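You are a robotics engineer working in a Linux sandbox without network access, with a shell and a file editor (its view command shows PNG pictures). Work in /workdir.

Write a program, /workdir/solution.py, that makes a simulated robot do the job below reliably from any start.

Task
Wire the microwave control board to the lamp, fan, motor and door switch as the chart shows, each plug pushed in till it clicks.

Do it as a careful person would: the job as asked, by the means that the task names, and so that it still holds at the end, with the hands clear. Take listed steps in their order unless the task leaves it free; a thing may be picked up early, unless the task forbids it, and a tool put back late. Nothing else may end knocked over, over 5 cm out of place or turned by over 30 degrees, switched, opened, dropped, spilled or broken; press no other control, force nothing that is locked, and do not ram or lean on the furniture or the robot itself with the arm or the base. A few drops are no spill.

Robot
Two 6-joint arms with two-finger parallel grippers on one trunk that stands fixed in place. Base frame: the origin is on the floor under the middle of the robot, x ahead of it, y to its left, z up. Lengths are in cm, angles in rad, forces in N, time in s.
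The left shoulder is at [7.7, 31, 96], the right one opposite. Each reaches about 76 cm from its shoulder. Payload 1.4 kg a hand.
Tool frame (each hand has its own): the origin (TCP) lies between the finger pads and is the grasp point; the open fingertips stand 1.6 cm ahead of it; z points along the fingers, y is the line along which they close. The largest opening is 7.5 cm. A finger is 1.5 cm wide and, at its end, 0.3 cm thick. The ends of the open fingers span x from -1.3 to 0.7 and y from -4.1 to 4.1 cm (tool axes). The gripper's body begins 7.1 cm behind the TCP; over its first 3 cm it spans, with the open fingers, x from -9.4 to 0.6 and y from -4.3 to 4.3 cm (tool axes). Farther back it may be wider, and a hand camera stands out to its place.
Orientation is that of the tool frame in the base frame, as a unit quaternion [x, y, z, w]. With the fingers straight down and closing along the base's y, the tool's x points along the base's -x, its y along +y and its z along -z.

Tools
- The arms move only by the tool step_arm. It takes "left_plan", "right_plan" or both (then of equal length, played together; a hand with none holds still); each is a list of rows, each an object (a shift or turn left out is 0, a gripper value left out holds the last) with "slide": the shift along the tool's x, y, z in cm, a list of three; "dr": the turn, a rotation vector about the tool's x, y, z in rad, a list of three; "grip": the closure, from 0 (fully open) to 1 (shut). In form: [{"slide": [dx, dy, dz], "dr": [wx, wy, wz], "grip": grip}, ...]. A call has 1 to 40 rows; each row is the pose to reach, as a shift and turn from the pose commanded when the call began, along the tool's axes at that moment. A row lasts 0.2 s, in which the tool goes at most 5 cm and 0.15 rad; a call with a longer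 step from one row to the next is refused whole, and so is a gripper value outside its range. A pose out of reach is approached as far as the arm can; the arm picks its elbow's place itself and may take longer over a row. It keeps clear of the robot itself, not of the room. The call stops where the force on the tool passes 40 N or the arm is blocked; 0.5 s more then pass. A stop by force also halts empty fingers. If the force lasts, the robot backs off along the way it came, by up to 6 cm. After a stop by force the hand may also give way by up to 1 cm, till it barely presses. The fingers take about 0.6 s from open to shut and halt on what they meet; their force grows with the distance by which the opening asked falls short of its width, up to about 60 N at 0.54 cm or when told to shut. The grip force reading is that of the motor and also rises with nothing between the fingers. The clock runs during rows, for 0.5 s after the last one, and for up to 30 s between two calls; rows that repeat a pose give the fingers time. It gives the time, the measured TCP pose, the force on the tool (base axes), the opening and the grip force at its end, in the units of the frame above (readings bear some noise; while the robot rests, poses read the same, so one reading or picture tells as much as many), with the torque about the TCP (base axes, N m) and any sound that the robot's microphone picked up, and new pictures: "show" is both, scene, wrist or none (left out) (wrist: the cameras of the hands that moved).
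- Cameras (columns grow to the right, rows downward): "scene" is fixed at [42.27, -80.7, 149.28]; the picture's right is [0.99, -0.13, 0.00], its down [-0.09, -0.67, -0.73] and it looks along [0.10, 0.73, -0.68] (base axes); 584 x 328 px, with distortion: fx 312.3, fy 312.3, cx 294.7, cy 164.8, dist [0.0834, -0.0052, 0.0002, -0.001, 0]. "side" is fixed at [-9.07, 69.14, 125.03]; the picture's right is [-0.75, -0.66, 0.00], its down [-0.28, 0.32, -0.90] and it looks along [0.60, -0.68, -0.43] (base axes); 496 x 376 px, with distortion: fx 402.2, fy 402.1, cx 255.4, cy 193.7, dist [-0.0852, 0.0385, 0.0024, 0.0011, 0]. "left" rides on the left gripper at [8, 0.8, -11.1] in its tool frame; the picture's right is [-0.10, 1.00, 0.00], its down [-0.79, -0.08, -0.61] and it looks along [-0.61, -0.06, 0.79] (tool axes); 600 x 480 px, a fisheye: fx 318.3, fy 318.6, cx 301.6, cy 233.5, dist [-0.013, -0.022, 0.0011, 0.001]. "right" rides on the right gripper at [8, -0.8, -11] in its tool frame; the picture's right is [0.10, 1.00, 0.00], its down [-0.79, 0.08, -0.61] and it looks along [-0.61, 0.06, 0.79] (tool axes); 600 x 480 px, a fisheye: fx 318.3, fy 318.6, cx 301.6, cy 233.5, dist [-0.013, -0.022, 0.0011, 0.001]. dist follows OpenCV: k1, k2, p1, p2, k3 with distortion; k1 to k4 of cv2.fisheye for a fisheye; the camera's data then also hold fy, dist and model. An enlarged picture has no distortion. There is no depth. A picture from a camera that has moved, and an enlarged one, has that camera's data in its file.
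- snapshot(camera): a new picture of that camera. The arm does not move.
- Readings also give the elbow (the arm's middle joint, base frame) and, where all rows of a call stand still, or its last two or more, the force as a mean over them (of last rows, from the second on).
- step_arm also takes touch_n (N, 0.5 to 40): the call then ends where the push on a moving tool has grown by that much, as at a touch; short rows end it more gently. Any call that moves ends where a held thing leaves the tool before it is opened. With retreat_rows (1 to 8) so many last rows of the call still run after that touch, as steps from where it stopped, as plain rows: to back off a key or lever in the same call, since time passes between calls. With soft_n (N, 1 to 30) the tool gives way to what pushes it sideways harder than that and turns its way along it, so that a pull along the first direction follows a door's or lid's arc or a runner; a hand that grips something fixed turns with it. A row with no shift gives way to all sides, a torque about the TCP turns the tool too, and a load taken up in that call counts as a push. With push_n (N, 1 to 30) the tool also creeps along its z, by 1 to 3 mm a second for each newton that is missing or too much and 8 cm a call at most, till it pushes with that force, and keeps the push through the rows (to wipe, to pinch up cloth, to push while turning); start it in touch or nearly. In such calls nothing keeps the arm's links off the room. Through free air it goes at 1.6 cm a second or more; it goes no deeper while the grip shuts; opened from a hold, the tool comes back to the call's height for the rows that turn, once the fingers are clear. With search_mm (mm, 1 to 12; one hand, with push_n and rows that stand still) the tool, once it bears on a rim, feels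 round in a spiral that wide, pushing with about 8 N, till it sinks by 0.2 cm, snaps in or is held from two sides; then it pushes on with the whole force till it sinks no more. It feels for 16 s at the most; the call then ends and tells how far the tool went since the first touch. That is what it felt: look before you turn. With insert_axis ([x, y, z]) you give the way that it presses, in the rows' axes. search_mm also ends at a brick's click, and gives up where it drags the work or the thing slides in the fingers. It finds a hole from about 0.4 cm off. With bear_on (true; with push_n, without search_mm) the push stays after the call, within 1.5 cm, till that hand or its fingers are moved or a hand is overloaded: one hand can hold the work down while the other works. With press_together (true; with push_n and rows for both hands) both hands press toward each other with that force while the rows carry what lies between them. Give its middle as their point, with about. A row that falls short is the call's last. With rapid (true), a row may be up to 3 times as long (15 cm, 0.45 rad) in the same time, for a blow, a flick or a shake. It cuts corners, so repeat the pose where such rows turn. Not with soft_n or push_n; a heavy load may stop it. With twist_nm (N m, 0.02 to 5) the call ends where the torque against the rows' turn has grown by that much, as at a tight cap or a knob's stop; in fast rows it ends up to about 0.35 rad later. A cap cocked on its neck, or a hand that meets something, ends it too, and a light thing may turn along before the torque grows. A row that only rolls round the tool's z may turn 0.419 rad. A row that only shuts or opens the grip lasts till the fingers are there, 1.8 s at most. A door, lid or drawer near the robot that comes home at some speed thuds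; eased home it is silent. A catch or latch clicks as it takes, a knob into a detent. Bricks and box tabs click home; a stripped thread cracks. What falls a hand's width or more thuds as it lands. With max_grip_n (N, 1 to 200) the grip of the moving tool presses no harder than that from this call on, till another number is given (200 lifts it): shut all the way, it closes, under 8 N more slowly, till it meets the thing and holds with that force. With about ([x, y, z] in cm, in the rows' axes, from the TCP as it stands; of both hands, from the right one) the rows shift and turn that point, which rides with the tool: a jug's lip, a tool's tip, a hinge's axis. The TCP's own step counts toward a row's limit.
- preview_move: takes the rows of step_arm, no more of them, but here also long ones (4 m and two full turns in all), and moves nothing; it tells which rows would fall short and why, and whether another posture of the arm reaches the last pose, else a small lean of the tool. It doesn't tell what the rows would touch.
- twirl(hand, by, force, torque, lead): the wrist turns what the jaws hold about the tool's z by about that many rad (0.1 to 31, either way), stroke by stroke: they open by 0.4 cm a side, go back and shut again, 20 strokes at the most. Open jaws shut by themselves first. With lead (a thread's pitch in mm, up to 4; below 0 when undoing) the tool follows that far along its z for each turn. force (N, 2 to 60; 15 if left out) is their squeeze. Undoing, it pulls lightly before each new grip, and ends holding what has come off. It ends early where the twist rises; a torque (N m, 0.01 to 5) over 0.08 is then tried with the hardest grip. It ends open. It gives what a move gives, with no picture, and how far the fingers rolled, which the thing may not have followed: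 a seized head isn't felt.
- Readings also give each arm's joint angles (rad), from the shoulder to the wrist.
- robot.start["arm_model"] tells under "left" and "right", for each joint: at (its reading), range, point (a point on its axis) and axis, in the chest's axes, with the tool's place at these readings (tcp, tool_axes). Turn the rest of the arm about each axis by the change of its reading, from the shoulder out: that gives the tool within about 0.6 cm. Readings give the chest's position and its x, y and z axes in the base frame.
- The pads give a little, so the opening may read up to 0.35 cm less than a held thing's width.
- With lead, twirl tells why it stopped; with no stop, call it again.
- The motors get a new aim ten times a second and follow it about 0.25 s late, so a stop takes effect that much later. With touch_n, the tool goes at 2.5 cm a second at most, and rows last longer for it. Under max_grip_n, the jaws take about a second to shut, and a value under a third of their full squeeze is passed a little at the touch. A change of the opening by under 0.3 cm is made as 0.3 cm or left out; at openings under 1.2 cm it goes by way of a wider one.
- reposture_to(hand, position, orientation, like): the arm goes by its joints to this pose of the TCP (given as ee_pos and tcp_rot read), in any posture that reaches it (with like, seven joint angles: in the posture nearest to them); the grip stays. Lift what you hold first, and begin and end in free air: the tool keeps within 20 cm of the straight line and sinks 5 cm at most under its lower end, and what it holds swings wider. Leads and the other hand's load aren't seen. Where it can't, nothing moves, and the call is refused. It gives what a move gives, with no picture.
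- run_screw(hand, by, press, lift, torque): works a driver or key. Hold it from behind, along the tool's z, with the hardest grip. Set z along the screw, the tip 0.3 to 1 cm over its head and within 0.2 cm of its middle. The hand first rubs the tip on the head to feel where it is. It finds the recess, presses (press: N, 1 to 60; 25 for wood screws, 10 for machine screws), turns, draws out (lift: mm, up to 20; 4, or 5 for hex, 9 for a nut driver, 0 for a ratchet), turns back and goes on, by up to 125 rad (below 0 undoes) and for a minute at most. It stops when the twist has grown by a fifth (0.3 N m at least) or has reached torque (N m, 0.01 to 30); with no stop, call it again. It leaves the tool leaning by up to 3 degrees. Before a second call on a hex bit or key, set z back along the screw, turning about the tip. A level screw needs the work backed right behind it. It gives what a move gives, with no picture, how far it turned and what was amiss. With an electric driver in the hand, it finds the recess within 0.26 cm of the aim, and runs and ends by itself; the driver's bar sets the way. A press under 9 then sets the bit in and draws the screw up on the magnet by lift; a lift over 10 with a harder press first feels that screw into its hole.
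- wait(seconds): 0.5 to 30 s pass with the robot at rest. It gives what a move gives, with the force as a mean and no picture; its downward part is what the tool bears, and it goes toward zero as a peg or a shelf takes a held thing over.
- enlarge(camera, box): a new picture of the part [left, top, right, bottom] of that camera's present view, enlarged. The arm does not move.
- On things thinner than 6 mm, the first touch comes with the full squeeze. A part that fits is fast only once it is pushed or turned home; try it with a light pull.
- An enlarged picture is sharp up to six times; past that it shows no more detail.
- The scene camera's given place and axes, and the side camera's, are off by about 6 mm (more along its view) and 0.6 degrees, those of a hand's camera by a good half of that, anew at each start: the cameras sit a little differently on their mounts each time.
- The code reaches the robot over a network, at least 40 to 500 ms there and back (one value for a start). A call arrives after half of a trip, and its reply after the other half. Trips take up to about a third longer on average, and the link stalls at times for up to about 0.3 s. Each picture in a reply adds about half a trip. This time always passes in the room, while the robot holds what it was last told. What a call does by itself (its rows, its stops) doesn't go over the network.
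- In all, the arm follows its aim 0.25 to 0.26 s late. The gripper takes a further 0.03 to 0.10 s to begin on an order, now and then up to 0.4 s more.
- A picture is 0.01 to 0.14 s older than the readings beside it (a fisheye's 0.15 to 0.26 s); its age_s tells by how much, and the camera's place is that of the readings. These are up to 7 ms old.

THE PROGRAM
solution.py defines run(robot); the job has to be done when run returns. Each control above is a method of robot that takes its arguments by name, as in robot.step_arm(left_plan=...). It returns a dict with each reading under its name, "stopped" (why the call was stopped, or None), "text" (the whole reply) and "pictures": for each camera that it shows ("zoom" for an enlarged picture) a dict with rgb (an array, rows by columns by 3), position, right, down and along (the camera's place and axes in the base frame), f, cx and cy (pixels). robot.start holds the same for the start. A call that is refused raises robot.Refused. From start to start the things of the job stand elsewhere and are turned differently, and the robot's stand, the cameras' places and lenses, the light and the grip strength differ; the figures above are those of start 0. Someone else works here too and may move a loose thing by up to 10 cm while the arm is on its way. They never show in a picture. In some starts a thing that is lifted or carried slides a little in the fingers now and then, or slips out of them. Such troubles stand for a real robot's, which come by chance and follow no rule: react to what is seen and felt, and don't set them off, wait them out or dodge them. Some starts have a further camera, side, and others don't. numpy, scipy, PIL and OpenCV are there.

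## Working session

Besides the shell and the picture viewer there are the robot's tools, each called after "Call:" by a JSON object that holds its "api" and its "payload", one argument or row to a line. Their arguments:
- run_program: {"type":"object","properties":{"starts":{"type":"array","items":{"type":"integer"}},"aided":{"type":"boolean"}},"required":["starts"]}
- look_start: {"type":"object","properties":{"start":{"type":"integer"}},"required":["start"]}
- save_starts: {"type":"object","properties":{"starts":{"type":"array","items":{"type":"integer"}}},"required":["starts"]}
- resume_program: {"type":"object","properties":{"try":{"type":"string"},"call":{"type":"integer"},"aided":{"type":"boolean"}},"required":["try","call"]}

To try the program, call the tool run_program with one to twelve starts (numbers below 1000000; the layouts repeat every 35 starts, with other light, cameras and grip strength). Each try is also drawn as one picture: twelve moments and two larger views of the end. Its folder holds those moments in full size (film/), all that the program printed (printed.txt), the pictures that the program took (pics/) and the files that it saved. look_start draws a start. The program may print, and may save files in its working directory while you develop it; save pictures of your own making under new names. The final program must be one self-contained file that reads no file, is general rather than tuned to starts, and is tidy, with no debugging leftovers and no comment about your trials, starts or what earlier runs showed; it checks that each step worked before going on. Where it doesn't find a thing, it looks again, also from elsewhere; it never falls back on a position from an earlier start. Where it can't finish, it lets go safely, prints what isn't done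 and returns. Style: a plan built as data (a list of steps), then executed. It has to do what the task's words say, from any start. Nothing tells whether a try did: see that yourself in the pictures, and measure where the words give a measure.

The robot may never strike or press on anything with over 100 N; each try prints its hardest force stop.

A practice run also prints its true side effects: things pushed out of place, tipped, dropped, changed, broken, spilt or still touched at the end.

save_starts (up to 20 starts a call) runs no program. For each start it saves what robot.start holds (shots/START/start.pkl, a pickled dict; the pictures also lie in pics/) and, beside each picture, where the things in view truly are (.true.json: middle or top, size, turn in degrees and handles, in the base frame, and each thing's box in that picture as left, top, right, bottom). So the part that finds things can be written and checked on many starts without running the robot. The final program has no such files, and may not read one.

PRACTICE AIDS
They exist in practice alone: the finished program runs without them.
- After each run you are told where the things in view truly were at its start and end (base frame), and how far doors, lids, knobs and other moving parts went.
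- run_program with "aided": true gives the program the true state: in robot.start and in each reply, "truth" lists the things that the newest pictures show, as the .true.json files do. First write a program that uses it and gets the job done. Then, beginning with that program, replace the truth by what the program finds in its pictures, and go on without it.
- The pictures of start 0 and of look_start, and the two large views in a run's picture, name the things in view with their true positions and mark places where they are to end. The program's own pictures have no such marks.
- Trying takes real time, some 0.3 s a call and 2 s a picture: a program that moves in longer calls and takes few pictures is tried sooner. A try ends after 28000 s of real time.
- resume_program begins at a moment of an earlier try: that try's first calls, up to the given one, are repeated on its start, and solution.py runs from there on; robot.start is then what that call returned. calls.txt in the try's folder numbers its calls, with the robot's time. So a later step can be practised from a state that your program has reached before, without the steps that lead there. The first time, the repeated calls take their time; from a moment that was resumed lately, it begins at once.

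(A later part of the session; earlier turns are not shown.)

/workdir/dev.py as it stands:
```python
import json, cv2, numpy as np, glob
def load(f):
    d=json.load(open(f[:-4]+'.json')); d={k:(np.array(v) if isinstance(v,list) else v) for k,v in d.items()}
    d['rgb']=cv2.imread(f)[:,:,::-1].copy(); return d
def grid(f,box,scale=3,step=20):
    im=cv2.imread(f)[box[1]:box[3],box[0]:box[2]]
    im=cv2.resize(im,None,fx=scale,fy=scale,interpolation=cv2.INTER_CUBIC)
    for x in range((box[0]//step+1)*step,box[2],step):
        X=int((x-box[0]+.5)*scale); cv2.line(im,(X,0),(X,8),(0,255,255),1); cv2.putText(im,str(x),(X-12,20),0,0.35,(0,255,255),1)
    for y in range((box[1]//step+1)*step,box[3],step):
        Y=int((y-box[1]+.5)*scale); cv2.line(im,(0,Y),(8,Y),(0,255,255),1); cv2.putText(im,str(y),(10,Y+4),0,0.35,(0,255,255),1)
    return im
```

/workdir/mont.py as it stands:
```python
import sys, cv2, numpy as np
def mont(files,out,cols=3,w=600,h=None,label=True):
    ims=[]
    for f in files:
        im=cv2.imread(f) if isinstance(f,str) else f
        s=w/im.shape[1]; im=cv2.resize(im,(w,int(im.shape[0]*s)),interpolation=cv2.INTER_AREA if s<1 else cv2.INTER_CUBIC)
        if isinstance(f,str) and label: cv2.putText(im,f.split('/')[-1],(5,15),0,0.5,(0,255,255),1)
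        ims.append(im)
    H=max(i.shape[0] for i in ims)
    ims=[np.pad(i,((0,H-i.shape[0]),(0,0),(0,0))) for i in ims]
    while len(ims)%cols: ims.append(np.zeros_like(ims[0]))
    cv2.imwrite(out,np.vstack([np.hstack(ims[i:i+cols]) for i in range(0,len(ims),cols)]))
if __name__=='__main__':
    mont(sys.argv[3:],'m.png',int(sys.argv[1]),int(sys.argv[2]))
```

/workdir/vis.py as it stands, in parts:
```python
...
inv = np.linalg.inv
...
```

```bash
cd /workdir; mkdir -p src old; cp vis.py old/
cat > src/a_vision.py <<'EOF'
"""Wire the microwave control board: plug four two-ended harnesses into the test rig as the chart shows.

Lengths are in cm and angles in rad. A pose is a 4 x 4 matrix. The frames of the rig and of a plug have
x along the way a plug goes in, y to the left and z up.
"""
import cv2
import numpy as np
from numpy.linalg import inv, norm
from scipy.spatial.transform import Rotation

# ---------------------------------------------------------------- geometry


def rot(vector):
    return Rotation.from_rotvec(vector).as_matrix()


def rotvec(R):
    return Rotation.from_matrix(R).as_rotvec()


def pose(R=np.eye(3), p=(0, 0, 0)):
    T = np.eye(4)
    T[:3, :3], T[:3, 3] = R, p
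    return T


def shift(x=0.0, y=0.0, z=0.0):
    return pose(p=(x, y, z))


def turn(x=0.0, y=0.0, z=0.0):
    return pose(rot([x, y, z]))


def twist(v):
    return pose(rot(v[3:]), v[:3])


def untwist(T):
    return np.r_[T[:3, 3], rotvec(T[:3, :3])]


def apply(T, points):
    return np.asarray(points) @ T[:3, :3].T + T[:3, 3]


def unit(v):
    return v / np.maximum(norm(v, axis=-1, keepdims=True), 1e-12)


def heading(T):
    return np.arctan2(T[1, 0], T[0, 0])


def level(x, y, z, yaw=0.0):
    return pose(rot([0, 0, yaw]), (x, y, z))


def blend(A, B, t):
    """The pose at the share t of the straight way from A to B."""
    return pose(rot(rotvec(B[:3, :3] @ A[:3, :3].T) * t) @ A[:3, :3], A[:3, 3] + (B[:3, 3] - A[:3, 3]) * t)


# ---------------------------------------------------------------- pictures

# Paints as (lightness, hue in degrees, chroma) against the grey table, in log-opponent colour.
PAINTS = dict(table=(0, 0, 0), white=(0.25, 0, 0), label=(0.08, 0, 0), black=(-0.65, 0, 0), wood=(0, 68, 0.42),
              pcb=(-0.2, 172, 0.5), relay=(-0.1, -118, 0.5), yellow=(0, 84, 1.0), blue=(-0.18, -118, 0.64),
              red=(-0.3, 34, 0.88), green=(-0.24, 153, 0.44))
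OPPONENT = np.array([[0.2, 0.2, 0.2], [0.71, -0.71, 0], [0.41, 0.41, -0.82]], np.float32)


def paint_tone(name):
    light, hue, chroma = PAINTS[name]
    return np.array([light, chroma * np.cos(np.radians(hue)), chroma * np.sin(np.radians(hue))])


class View:
    """A picture with its lens. Its tone is given against the grey of the table."""

    def __init__(self, picture, grey=None):
        self.rgb = picture["rgb"]
        axes = np.array([picture["right"], picture["down"], picture["along"]]).T
        self.given = pose(Rotation.from_matrix(axes).as_matrix(), picture["position"])
        self.f = np.array([picture["f"], picture.get("fy", picture["f"])])
        self.c = np.array([picture["cx"], picture["cy"]])
        self.lens = [*picture["dist"][::-1], 1] if picture.get("model") == "fisheye" else None
        self.scale = max(1.0, self.f[0] / 640)
        tone = np.log(cv2.GaussianBlur(self.rgb.astype(np.float32), (0, 0), 0.7) + 12) @ OPPONENT.T
        if grey is None:
            grey = np.median(tone[(tone[..., 0] > 2.5) & (norm(tone[..., 1:], axis=2) < 0.25)], axis=0)
        self.grey, self.tone = grey, tone - grey
        self.size = np.array(tone.shape[1::-1])

    def project(self, X):
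        if self.lens is None:
            return X[..., :2] / np.maximum(X[..., 2:], 1e-3) * self.f + self.c
        r = np.maximum(np.hypot(X[..., 0], X[..., 1]), 1e-9)
        a = np.minimum(np.arctan2(r, X[..., 2]), 1.4)
        return X[..., :2] * (a * np.polyval(self.lens, a * a) / r)[..., None] * self.f + self.c

    def ray(self, uv):
        m = (np.asarray(uv, float) - self.c) / self.f
        if self.lens is not None:
            r = a = np.maximum(norm(m, axis=-1, keepdims=True), 1e-9)
            for _ in range(5):
                a = np.minimum(r / np.polyval(self.lens, a * a), 1.4)
            m = m * np.tan(a) / r
        return unit(np.concatenate([m, np.ones_like(m[..., :1])], axis=-1))

    def shows(self, uv, margin=3):
        inside = ((uv > margin) & (uv < self.size - 1 - margin)).all(axis=-1)
        return inside if self.lens is None else inside & (norm(uv - self.c, axis=-1) < 0.99 * self.f[0] - margin)

    def mask(self, paint):
        _, hue, chroma = PAINTS[paint]
        a, b = self.tone[..., 1], self.tone[..., 2]
        off = (np.degrees(np.arctan2(b, a)) - hue + 180) % 360 - 180
        return ((np.abs(off) < (10 if paint == "yellow" else 16)) & (np.hypot(a, b) > 0.5 * chroma)).astype(np.uint8)


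def sample(image, uv):
    uv = uv.astype(np.float32)
    return cv2.remap(image, uv[..., 0], uv[..., 1], cv2.INTER_LINEAR, borderMode=cv2.BORDER_REPLICATE)


class Model:
    """A thing made of painted boxes (paint, x range, y range, z range, edge radius). A box with no paint only hides."""

    def __init__(self, boxes, spacing):
        self.lo, self.hi = (np.array([[r[k] for r in box[1:4]] for box in boxes], float) for k in (0, 1))
        self.tones = np.array([paint_tone(box[0]) if box[0] else [np.nan] * 3 for box in boxes] + [paint_tone("table")])
        edges = []
        for i, box in enumerate(boxes):
            size = self.hi[i] - self.lo[i]
            for axis in np.flatnonzero(size > 2.01 * max(box[4], 0.1)) if box[0] else ():
                end = max(0.12 * min(size[axis], 2), box[4]) / size[axis]
                for t in np.linspace(end, 1 - end, int(np.clip(size[axis] / spacing, 3, 50))):
                    for corner in ((0., 0.), (0., 1.), (1., 0.), (1., 1.)):
                        edges.append([*(self.lo[i] + np.insert(corner, axis, t) * size), *np.eye(3)[axis], i, box[4]])
        edges = np.array(edges)
        self.points, self.along, self.box, self.radius = edges[:, :3], edges[:, 3:6], edges[:, 6], edges[:, 7]

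    def cast(self, eye, rays):
        """The box that each ray meets first (-1 for none), and how far off."""
        k = 1 / np.where(np.abs(rays) < 1e-9, 1e-9, rays)[:, None, :]
        a, b = (self.lo - eye) * k, (self.hi - eye) * k
        near, far = np.minimum(a, b).max(axis=2), np.maximum(a, b).min(axis=2)
        t = np.where((near <= far) & (near > 0), near, 1e6)
        return np.where(t.min(axis=1) < 1e6, t.argmin(axis=1), -1), t.min(axis=1)

    def outline(self, T, hidden=None):
        """The edge points seen with the model at T in the camera: places, directions across, steps in tone."""
        eye = inv(T)[:3, 3]
        rays = self.points - eye
        across = unit(np.cross(self.along, rays))
        (a, ta), (b, tb) = (self.cast(eye, unit(rays + s * across)) for s in (0.002, -0.002))
        step = np.nan_to_num(self.tones[a] - self.tones[b])
        seen = (np.minimum(ta, tb) > norm(rays, axis=1) - 0.03) & (norm(step, axis=1) > 0.12)
        inward = (a == self.box) * 1.0 - (b == self.box)
        points = self.points + across * (inward * self.radius * (np.abs(across).sum(axis=1) - 1))[:, None]
        if hidden is not None:
            seen &= ~hidden(apply(T, points))
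        return points[seen], across[seen], step[seen]


def find_edges(view, T, points, across, step, reach):
    """Look across each outline point for its step in tone. Gives the pixels, the normals and which were found."""
    uv = view.project(apply(T, points))
    t = unit(view.project(apply(T, points + 0.01 * np.cross(across, unit(points - inv(T)[:3, 3])))) - uv)
    n = np.c_[-t[:, 1], t[:, 0]]
    n *= np.sign(((view.project(apply(T, points + 0.01 * across)) - uv) * n).sum(axis=1))[:, None]
    gap = int(round(6 * np.sqrt(view.scale)))
    way = np.arange(-int(2 * reach) - gap, int(2 * reach) + gap + 1) / 2
    line = uv[:, None] + n[:, None] * way[:, None]
    profile = sum(sample(view.tone, line + (k * view.scale * t)[:, None]) for k in (-1, 0, 1)) / 3
    profile = (profile * (step / (step ** 2).sum(axis=1)[:, None])[:, None]).sum(axis=2)
    rise, way = profile[:, gap:] - profile[:, :-gap], (way[gap:] + way[:-gap]) / 2
    mid = rise[:, 1:-1]
    merit = np.minimum(mid, 0.6) * (1 - 0.5 * (way[1:-1] / (reach + gap / 4)) ** 2)
    merit = np.where((mid >= rise[:, 2:]) & (mid > rise[:, :-2]), merit, 0)
    j, rows = merit.argmax(axis=1) + 1, np.arange(len(uv))
    a, b, c = rise[rows, j - 1], rise[rows, j], rise[rows, j + 1]
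    offset = way[j] + np.clip(0.25 * (a - c) / np.minimum(a - 2 * b + c, -1e-6), -0.5, 0.5)
    return uv + n * offset[:, None], n, merit.max(axis=1) > 0.15


def fit(model, views, T, spread, hidden=None, prior=None, reaches=(7, 4, 3, 2)):
    """Refine the model's pose T in the camera by its edges, held near the prior by the spread of each of its
    six freedoms. Gives the pose and the share of the outline that the pictures bear out."""
    prior, stiffness = T if prior is None else prior, 1 / np.square(spread)
    for reach in reaches:
        outline, matches, total = model.outline(T, hidden), [], 0
        for view in views:
            points, across, step = (a[view.shows(view.project(apply(T, outline[0])))] for a in outline)
            if len(points):
                uv, n, found = find_edges(view, T, points, across, step, reach * view.scale)
                matches.append((view, points[found], uv[found], n[found]))
                total += len(points)
        if total < 20:
            return T, 0.0

        def misses(T):
            return np.concatenate([((v.project(apply(T, P)) - uv) * n).sum(axis=1) / v.scale for v, P, uv, n in matches])

        for width in (0.5, 0.5, 0.3, 0.3):
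            r = misses(T)
            J = np.array([misses(T @ twist(d)) - r for d in np.eye(6) * 1e-4]).T / 1e-4
            w = 4 / (1 + (r / (width * reach)) ** 2) ** 2
            T = T @ twist(-np.linalg.solve(J.T @ (J * w[:, None]) + np.diag(stiffness),
                                           J.T @ (w * r) + stiffness * untwist(inv(prior) @ T)))
    return T, (np.abs(misses(T)) < 1).sum() / total


def best_pose(model, view, poses, sway, hidden=None, blur=2.5):
    """Of the poses, each with the camera swayed by up to that angle, the one whose outline lies best on edges."""
    image = cv2.GaussianBlur(view.tone, (0, 0), blur)
    slopes = [cv2.Sobel(image, cv2.CV_32F, dx, 1 - dx, scale=blur / 3.2) for dx in (1, 0)]
    count = int(sway * view.f[0] / (1.3 * blur))
    angles = np.arange(-count, count + 1) * 1.3 * blur / view.f[0]
    sways = Rotation.from_rotvec([(x, y, 0) for x in angles for y in angles]).as_matrix()
    ranked = []
    for T in poses:
        outline = model.outline(T, hidden)
        keep = np.flatnonzero(view.shows(view.project(apply(T, outline[0])), -10))
        if len(keep) < 20:
            ranked.append((0.0, T))
            continue
        points, across, step = (a[keep[::1 + len(keep) // 300]] for a in outline)
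        X = apply(T, points)
        n = unit(view.project(apply(T, points + 0.01 * across)) - view.project(X))
        uv = view.project(np.einsum("kij,nj->kni", sways, X))
        step = step / (step ** 2).sum(axis=1)[:, None]
        rise = sum((sample(slopes[k], uv) * step).sum(axis=2) * n[:, k] for k in (0, 1))
        merit = (np.clip(rise, -0.3, 0.6) * view.shows(uv)).mean(axis=1)
        ranked.append((merit.max(), pose(sways[merit.argmax()]) @ T))
    return [T for _, T in sorted(ranked, key=lambda item: -item[0])]


# ---------------------------------------------------------------- the things

TABLE = 74.0                                       # height of the bench
FACE, HOLE = -5.72, 3.56                           # the sockets' fronts and the height of their holes, in the rig
SOCKETS = (20.5, 13.0, 5.7, 1.9, -1.9, -5.7, -13.0, -20.5)   # from left to right, as on the chart
SHOULDER, TIP = 0.8, 1.6                           # where a plug's body and its nose end, from its middle
COLOURS = ("yellow", "blue", "green", "red")


def rig_model():
    boxes = [("wood", (-5.74, 5.74), (-23.5, 23.5), (0.2, 2.0), 0), ("pcb", (-5.6, 4.0), (-8.47, 8.47), (2.46, 2.62), 0),
             ("relay", (0.75, 3.47), (3.48, 6.78), (2.62, 5.0), 0),
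             (None, (-1.5, 5.7), (9.5, 16.5), (2, 7.2), 0), (None, (0, 4), (18.8, 22.4), (2, 7.2), 0),
             (None, (-0.5, 5), (-15.6, -10.4), (2, 4), 0), (None, (0, 4), (-22, -19), (2, 3.6), 0),
             (None, (0.5, 4.2), (-6.8, 2.5), (2.6, 4.3), 0)]
    for y in SOCKETS:
        boxes += [("white", (FACE, FACE + 1.7), (y - 1.19, y + 1.19), (2.62 if abs(y) < 8 else 2.0, 4.58), 0),
                  ("black", (FACE - 0.001, FACE), (y - 0.565, y + 0.565), (HOLE - 0.36, HOLE + 0.36), 0),
                  ("label", (-5.741, -5.74), (y - 1.72, y + 1.72), (0.48, 1.72), 0)]
    return Model(boxes, 0.35)


def plug_model(colour):
    return Model([(colour, (-1.6, SHOULDER), (-0.745, 0.745), (-0.655, 0.655), 0.08),
                  ("white", (SHOULDER - 0.01, TIP), (-0.505, 0.505), (-0.315, 0.315), 0.02),
                  ("black", (-2.2, -1.6), (-0.32, 0.32), (-0.32, 0.32), 0.299),
                  (None, (-1.33, -0.57), (-0.8, 0.8), (-0.71, 0.71), 0)], 0.07)


RIG = rig_model()
PLUGS = {colour: plug_model(colour) for colour in COLOURS}


def on_plane(camera, rays, z):
    """Where rays of a camera meet the level plane at height z."""
    d = rays @ camera[:3, :3].T
    return camera[:3, 3] + d * ((z - camera[2, 3]) / np.minimum(d[..., 2:], -1e-3))


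def thick_spots(view, camera, colour, z):
    """The places at height z where a patch of that colour is as thick as a plug, the thickest first."""
    mask = cv2.morphologyEx(view.mask(colour), cv2.MORPH_CLOSE, np.ones((3, 3), np.uint8))
    depth = cv2.GaussianBlur(cv2.distanceTransform(np.pad(mask, 1), cv2.DIST_L2, 5)[1:-1, 1:-1], (0, 0), view.scale)
    v, u = np.nonzero((depth >= cv2.dilate(depth, np.ones((5, 5), np.uint8))) & (depth > 1.5))
    rays = view.ray(np.c_[u, v])
    places = on_plane(camera, rays, z)
    radii = depth[v, u] * norm(places - camera[:3, 3], axis=1) / view.f[0]
    if view.lens is None:
        radii *= rays[:, 2] ** 1.5
    spots = []
    for i in np.argsort(-radii):
        if 0.42 < radii[i] < 1.35 and all(norm(places[i] - p) > 1.5 for p in spots):
            spots.append(places[i])
    return spots


def plug_marks(view, T, colour):
    """How well a plug at T in the camera has its colour on the body, a pale nose and a dark boot (0 to 1)."""
    model, eye = PLUGS[colour], inv(T)[:3, 3]
    grid = np.stack(np.meshgrid(np.arange(-2.15, 1.6, 0.1), (-0.2, 0, 0.2), (-0.15, 0.15)), axis=-1).reshape(-1, 3)
    box, _ = model.cast(eye, unit(grid - eye))
    uv = view.project(apply(T, grid))[None]
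    tone, painted = sample(view.tone, uv)[0], sample(view.mask(colour), uv)[0] > 0
    body = (box == 0) | (box == 3)
    light = np.median(tone[body, 0]) - PAINTS[colour][0]
    plain = norm(tone[:, 1:], axis=1) < 0.3
    parts = [painted[body], (plain & (tone[:, 0] > light - 0.15))[box == 1], (plain & (tone[:, 0] < light - 0.2))[box == 2]]
    return min(part.mean() for part in parts if len(part) > 3)


def find_plug(view, camera, colour, spot, hidden=None, yaws=np.arange(0, 6.28, 0.2618)):
    """Fit a plug that lies near a spot, flat or on its side. Gives its pose in the camera and the fit's merit."""
    model, best = PLUGS[colour], (None, 0.0)
    blur = 0.09 * view.f[0] / norm(spot - camera[:3, 3])
    for roll in (0, np.pi / 2):
        poses = [inv(camera) @ level(*spot, yaw) @ shift(0.4) @ turn(x=roll) for yaw in yaws]
        for T in best_pose(model, view, poses, 0.6 / norm(spot - camera[:3, 3]), hidden, max(blur, 1.2))[:3]:
            T, merit = fit(model, [view], T, (1, 1, 1, 0.07, 0.07, 0.2), hidden, reaches=(6, 4, 3, 2, 2))
            merit *= min(1.0, 0.4 + plug_marks(view, T, colour))
            if merit > best[1]:
                best = (T, merit)
    return best


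def find_rig(view, camera, hidden):
    """Search a wide picture for the rig by its green board. Gives its pose in the camera and the fit's merit."""
    mask = cv2.morphologyEx(view.mask("pcb"), cv2.MORPH_CLOSE, np.ones((5, 5), np.uint8))
    count, labels, stats, _ = cv2.connectedComponentsWithStats(cv2.morphologyEx(mask, cv2.MORPH_OPEN, np.ones((5, 5), np.uint8)))
    best = (None, 0.0)
    for label in 1 + np.argsort(-stats[1:, cv2.CC_STAT_AREA])[:2]:
        v, u = np.nonzero(labels == label)
        x, y, _ = np.median(on_plane(camera, view.ray(np.c_[u, v]), TABLE + 2.6), axis=0)
        poses = [inv(camera) @ level(x, y, TABLE + dz, yaw) @ shift(1) for yaw in np.arange(-0.6, 0.61, 0.04) for dz in (-1, 1)]
        for T in best_pose(RIG, view, poses, 0.12, hidden, 3.0)[:3]:
            found = fit(RIG, [view], T, (3, 3, 3, 0.2, 0.2, 0.2), hidden, reaches=(9, 7, 5, 4, 3, 2))
            best = max(best, found, key=lambda item: item[1])
        if best[1] > 0.55:
            break
    return best


def behind_gripper(mount, width):
    """A test for the points in a hand camera's frame that its own gripper hides."""
    eye = mount[:3, 3]

    def hidden(X):
        d = apply(mount, X) - eye
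        d = np.where(np.abs(d) < 1e-6, 1e-6, d)
        t = (0.65 - eye[0]) / d[:, 0]
        out, z = np.abs(eye[1] + t * d[:, 1]) - width / 2, eye[2] + t * d[:, 2]
        hit = (t > 0) & (t < 1.1) & ((z < -3.3) & (out < 3.6) | (z < 1.8) & (out > -0.1) & (out < 1.1 - 0.4 * z))
        for side in (-1, 1):
            t = (side * (width / 2 - 0.1) - eye[1]) / d[:, 1]
            x, z = eye[0] + t * d[:, 0], eye[2] + t * d[:, 2]
            hit |= (t > 0) & (t < 1) & (z < 1.8) & (x < 0.8) & (x > z - 2.1)
        return hit

    return hidden
EOF
cat > dev2.py <<'EOF'
import sys; sys.path.insert(0,'/workdir/src')
from a_vision import *
import json, glob, pickle, time
from dev import load
from mont import mont
np.set_printoptions(suppress=True,precision=2,linewidth=200)
def nominal_mount(h):
    s = 1 if h == 'left' else -1
    R = np.array([[-0.1 * s, 1, 0], [-0.79, -0.08 * s, -0.61], [-0.61, -0.06 * s, 0.79]]).T
    return pose(Rotation.from_matrix(R).as_matrix(), [8, 0.8 * s, -11.05])
def draw(view,items,scale=2,hidden=None,im=None):
    if im is None: im=cv2.resize(view.rgb[:,:,::-1],None,fx=scale,fy=scale,interpolation=cv2.INTER_CUBIC)
    for model,T in items:
        for u in view.project(apply(T,model.outline(T,hidden)[0])):
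            if abs(u).max()<3000: cv2.circle(im,tuple(np.round((u+.5)*scale-.5).astype(int)),1,(255,0,255),-1)
    return im
EOF
cat > t5.py <<'EOF'
from dev2 import *
for run in ('006_start1','006_start13'):
    D=pickle.load(open(f'runs/{run}/log.pkl','rb'))
    for L in D['log']:
        h=L['h']; v=View(L['pic']); hid=behind_gripper(nominal_mount(h),7.5); t=time.time()
        if L['tag']=='rig':
            T,q=find_rig(v,v.given,hid); E=v.given@T; print('rig',E[:3,3],np.degrees(heading(E)).round(),round(q,2),round(time.time()-t,1))
            cam=v.given.copy(); fixR=rot(np.cross(E[:3,2],[0,0,1]))
        if L['tag']=='plugs':
            cam=pose(fixR@v.given[:3,:3],v.given[:3,3])
            for c in COLOURS:
                for sp in thick_spots(v,cam,c,TABLE+.65):
                    if sp[0]>85 or abs(sp[1])>65 or (sp[1]>0)!=(h=='left'): continue
                    t=time.time(); T,q=find_plug(v,cam,c,sp,hid)
                    print(h,c,sp,None if T is None else ((cam@T)[:3,3],int(np.degrees(heading(cam@T))),(cam@T)[2,2].round(1)),round(q,2),round(time.time()-t,1))
        if L['tag']=='tips':
            cv2.imwrite(f'tip_{run}_{h}.png',L['zoom']['rgb'][:,:,::-1])
EOF
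python3 t5.py | sed 's/np.float64//g; s/array//; s/  */ /g'
```

```text
rig [ 57.06 -10.21 75.83] -9.0 0.78 1.9
left yellow [64.49 20.95 74.65] (([67.76, 19.37, 72.17]), -15, (1.0)) 0.35 0.2
left yellow [65.76 25.36 74.65] (([68.26, 24.55, 73.12]), -10, (-0.1)) 0.33 0.2
left blue [62.42 35.29 74.65] (([65.19, 34.89, 72.42]), -38, (1.0)) 0.91 0.2
left blue [59.43 31.51 74.65] (([61.98, 30.87, 72.21]), -38, (1.0)) 0.92 0.2
left green [54.39 0.23 74.65] (([55.19, 0.17, 74.37]), 96, (1.0)) 0.36 0.2
rig [55.84 -7.96 75.24] -13.0 0.71 1.9
right green [ 62.11 -37.32 74.65] (([ 63.94, -37.5 , 73.15]), -16, (1.0)) 0.79 0.2
right green [ 60.87 -42.02 74.65] (([ 62.4 , -42.33, 73.25]), -16, (1.0)) 0.79 0.2
right red [ 53.67 -49.93 74.65] (([ 54.62, -50.03, 73.89]), 34, (0.1)) 0.95 0.2
right red [ 51.02 -45.76 74.65] (([ 51.67, -45.65, 74.16]), 35, (0.1)) 0.99 0.2
rig [52.96 5.8 75.45] -5.0 0.7 2.0
left yellow [76.9 39.04 74.65] (([79.36, 39. , 73.34]), -16, (1.0)) 0.3 0.2
left yellow [74.95 34.33 74.65] (([76.75, 34.12, 73.72]), -19, (-0.0)) 0.29 0.2
left blue [63.46 54.21 74.65] (([64.91, 54.88, 73.82]), 13, (1.0)) 0.44 0.2
left blue [64.57 49.31 74.65] (([65.68, 49.69, 73.8 ]), 13, (1.0)) 0.53 0.2
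rig [55.95 8.74 74.01] -10.0 0.3 1.9
right green [ 66.9 -18.84 74.65] (([ 66.92, -19.08, 74.84]), -20, (1.0)) 0.89 0.2
right green [ 64.07 -23.63 74.65] (([ 63.57, -24.05, 75.45]), -11, (1.0)) 0.9 0.2
right red [ 75.31 -28.68 74.65] (([ 75.68, -28.88, 74.64]), -47, (1.0)) 0.83 0.2
right red [ 71.57 -32.79 74.65] (([ 72.14, -32.97, 74.4 ]), -45, (1.0)) 0.83 0.2
```

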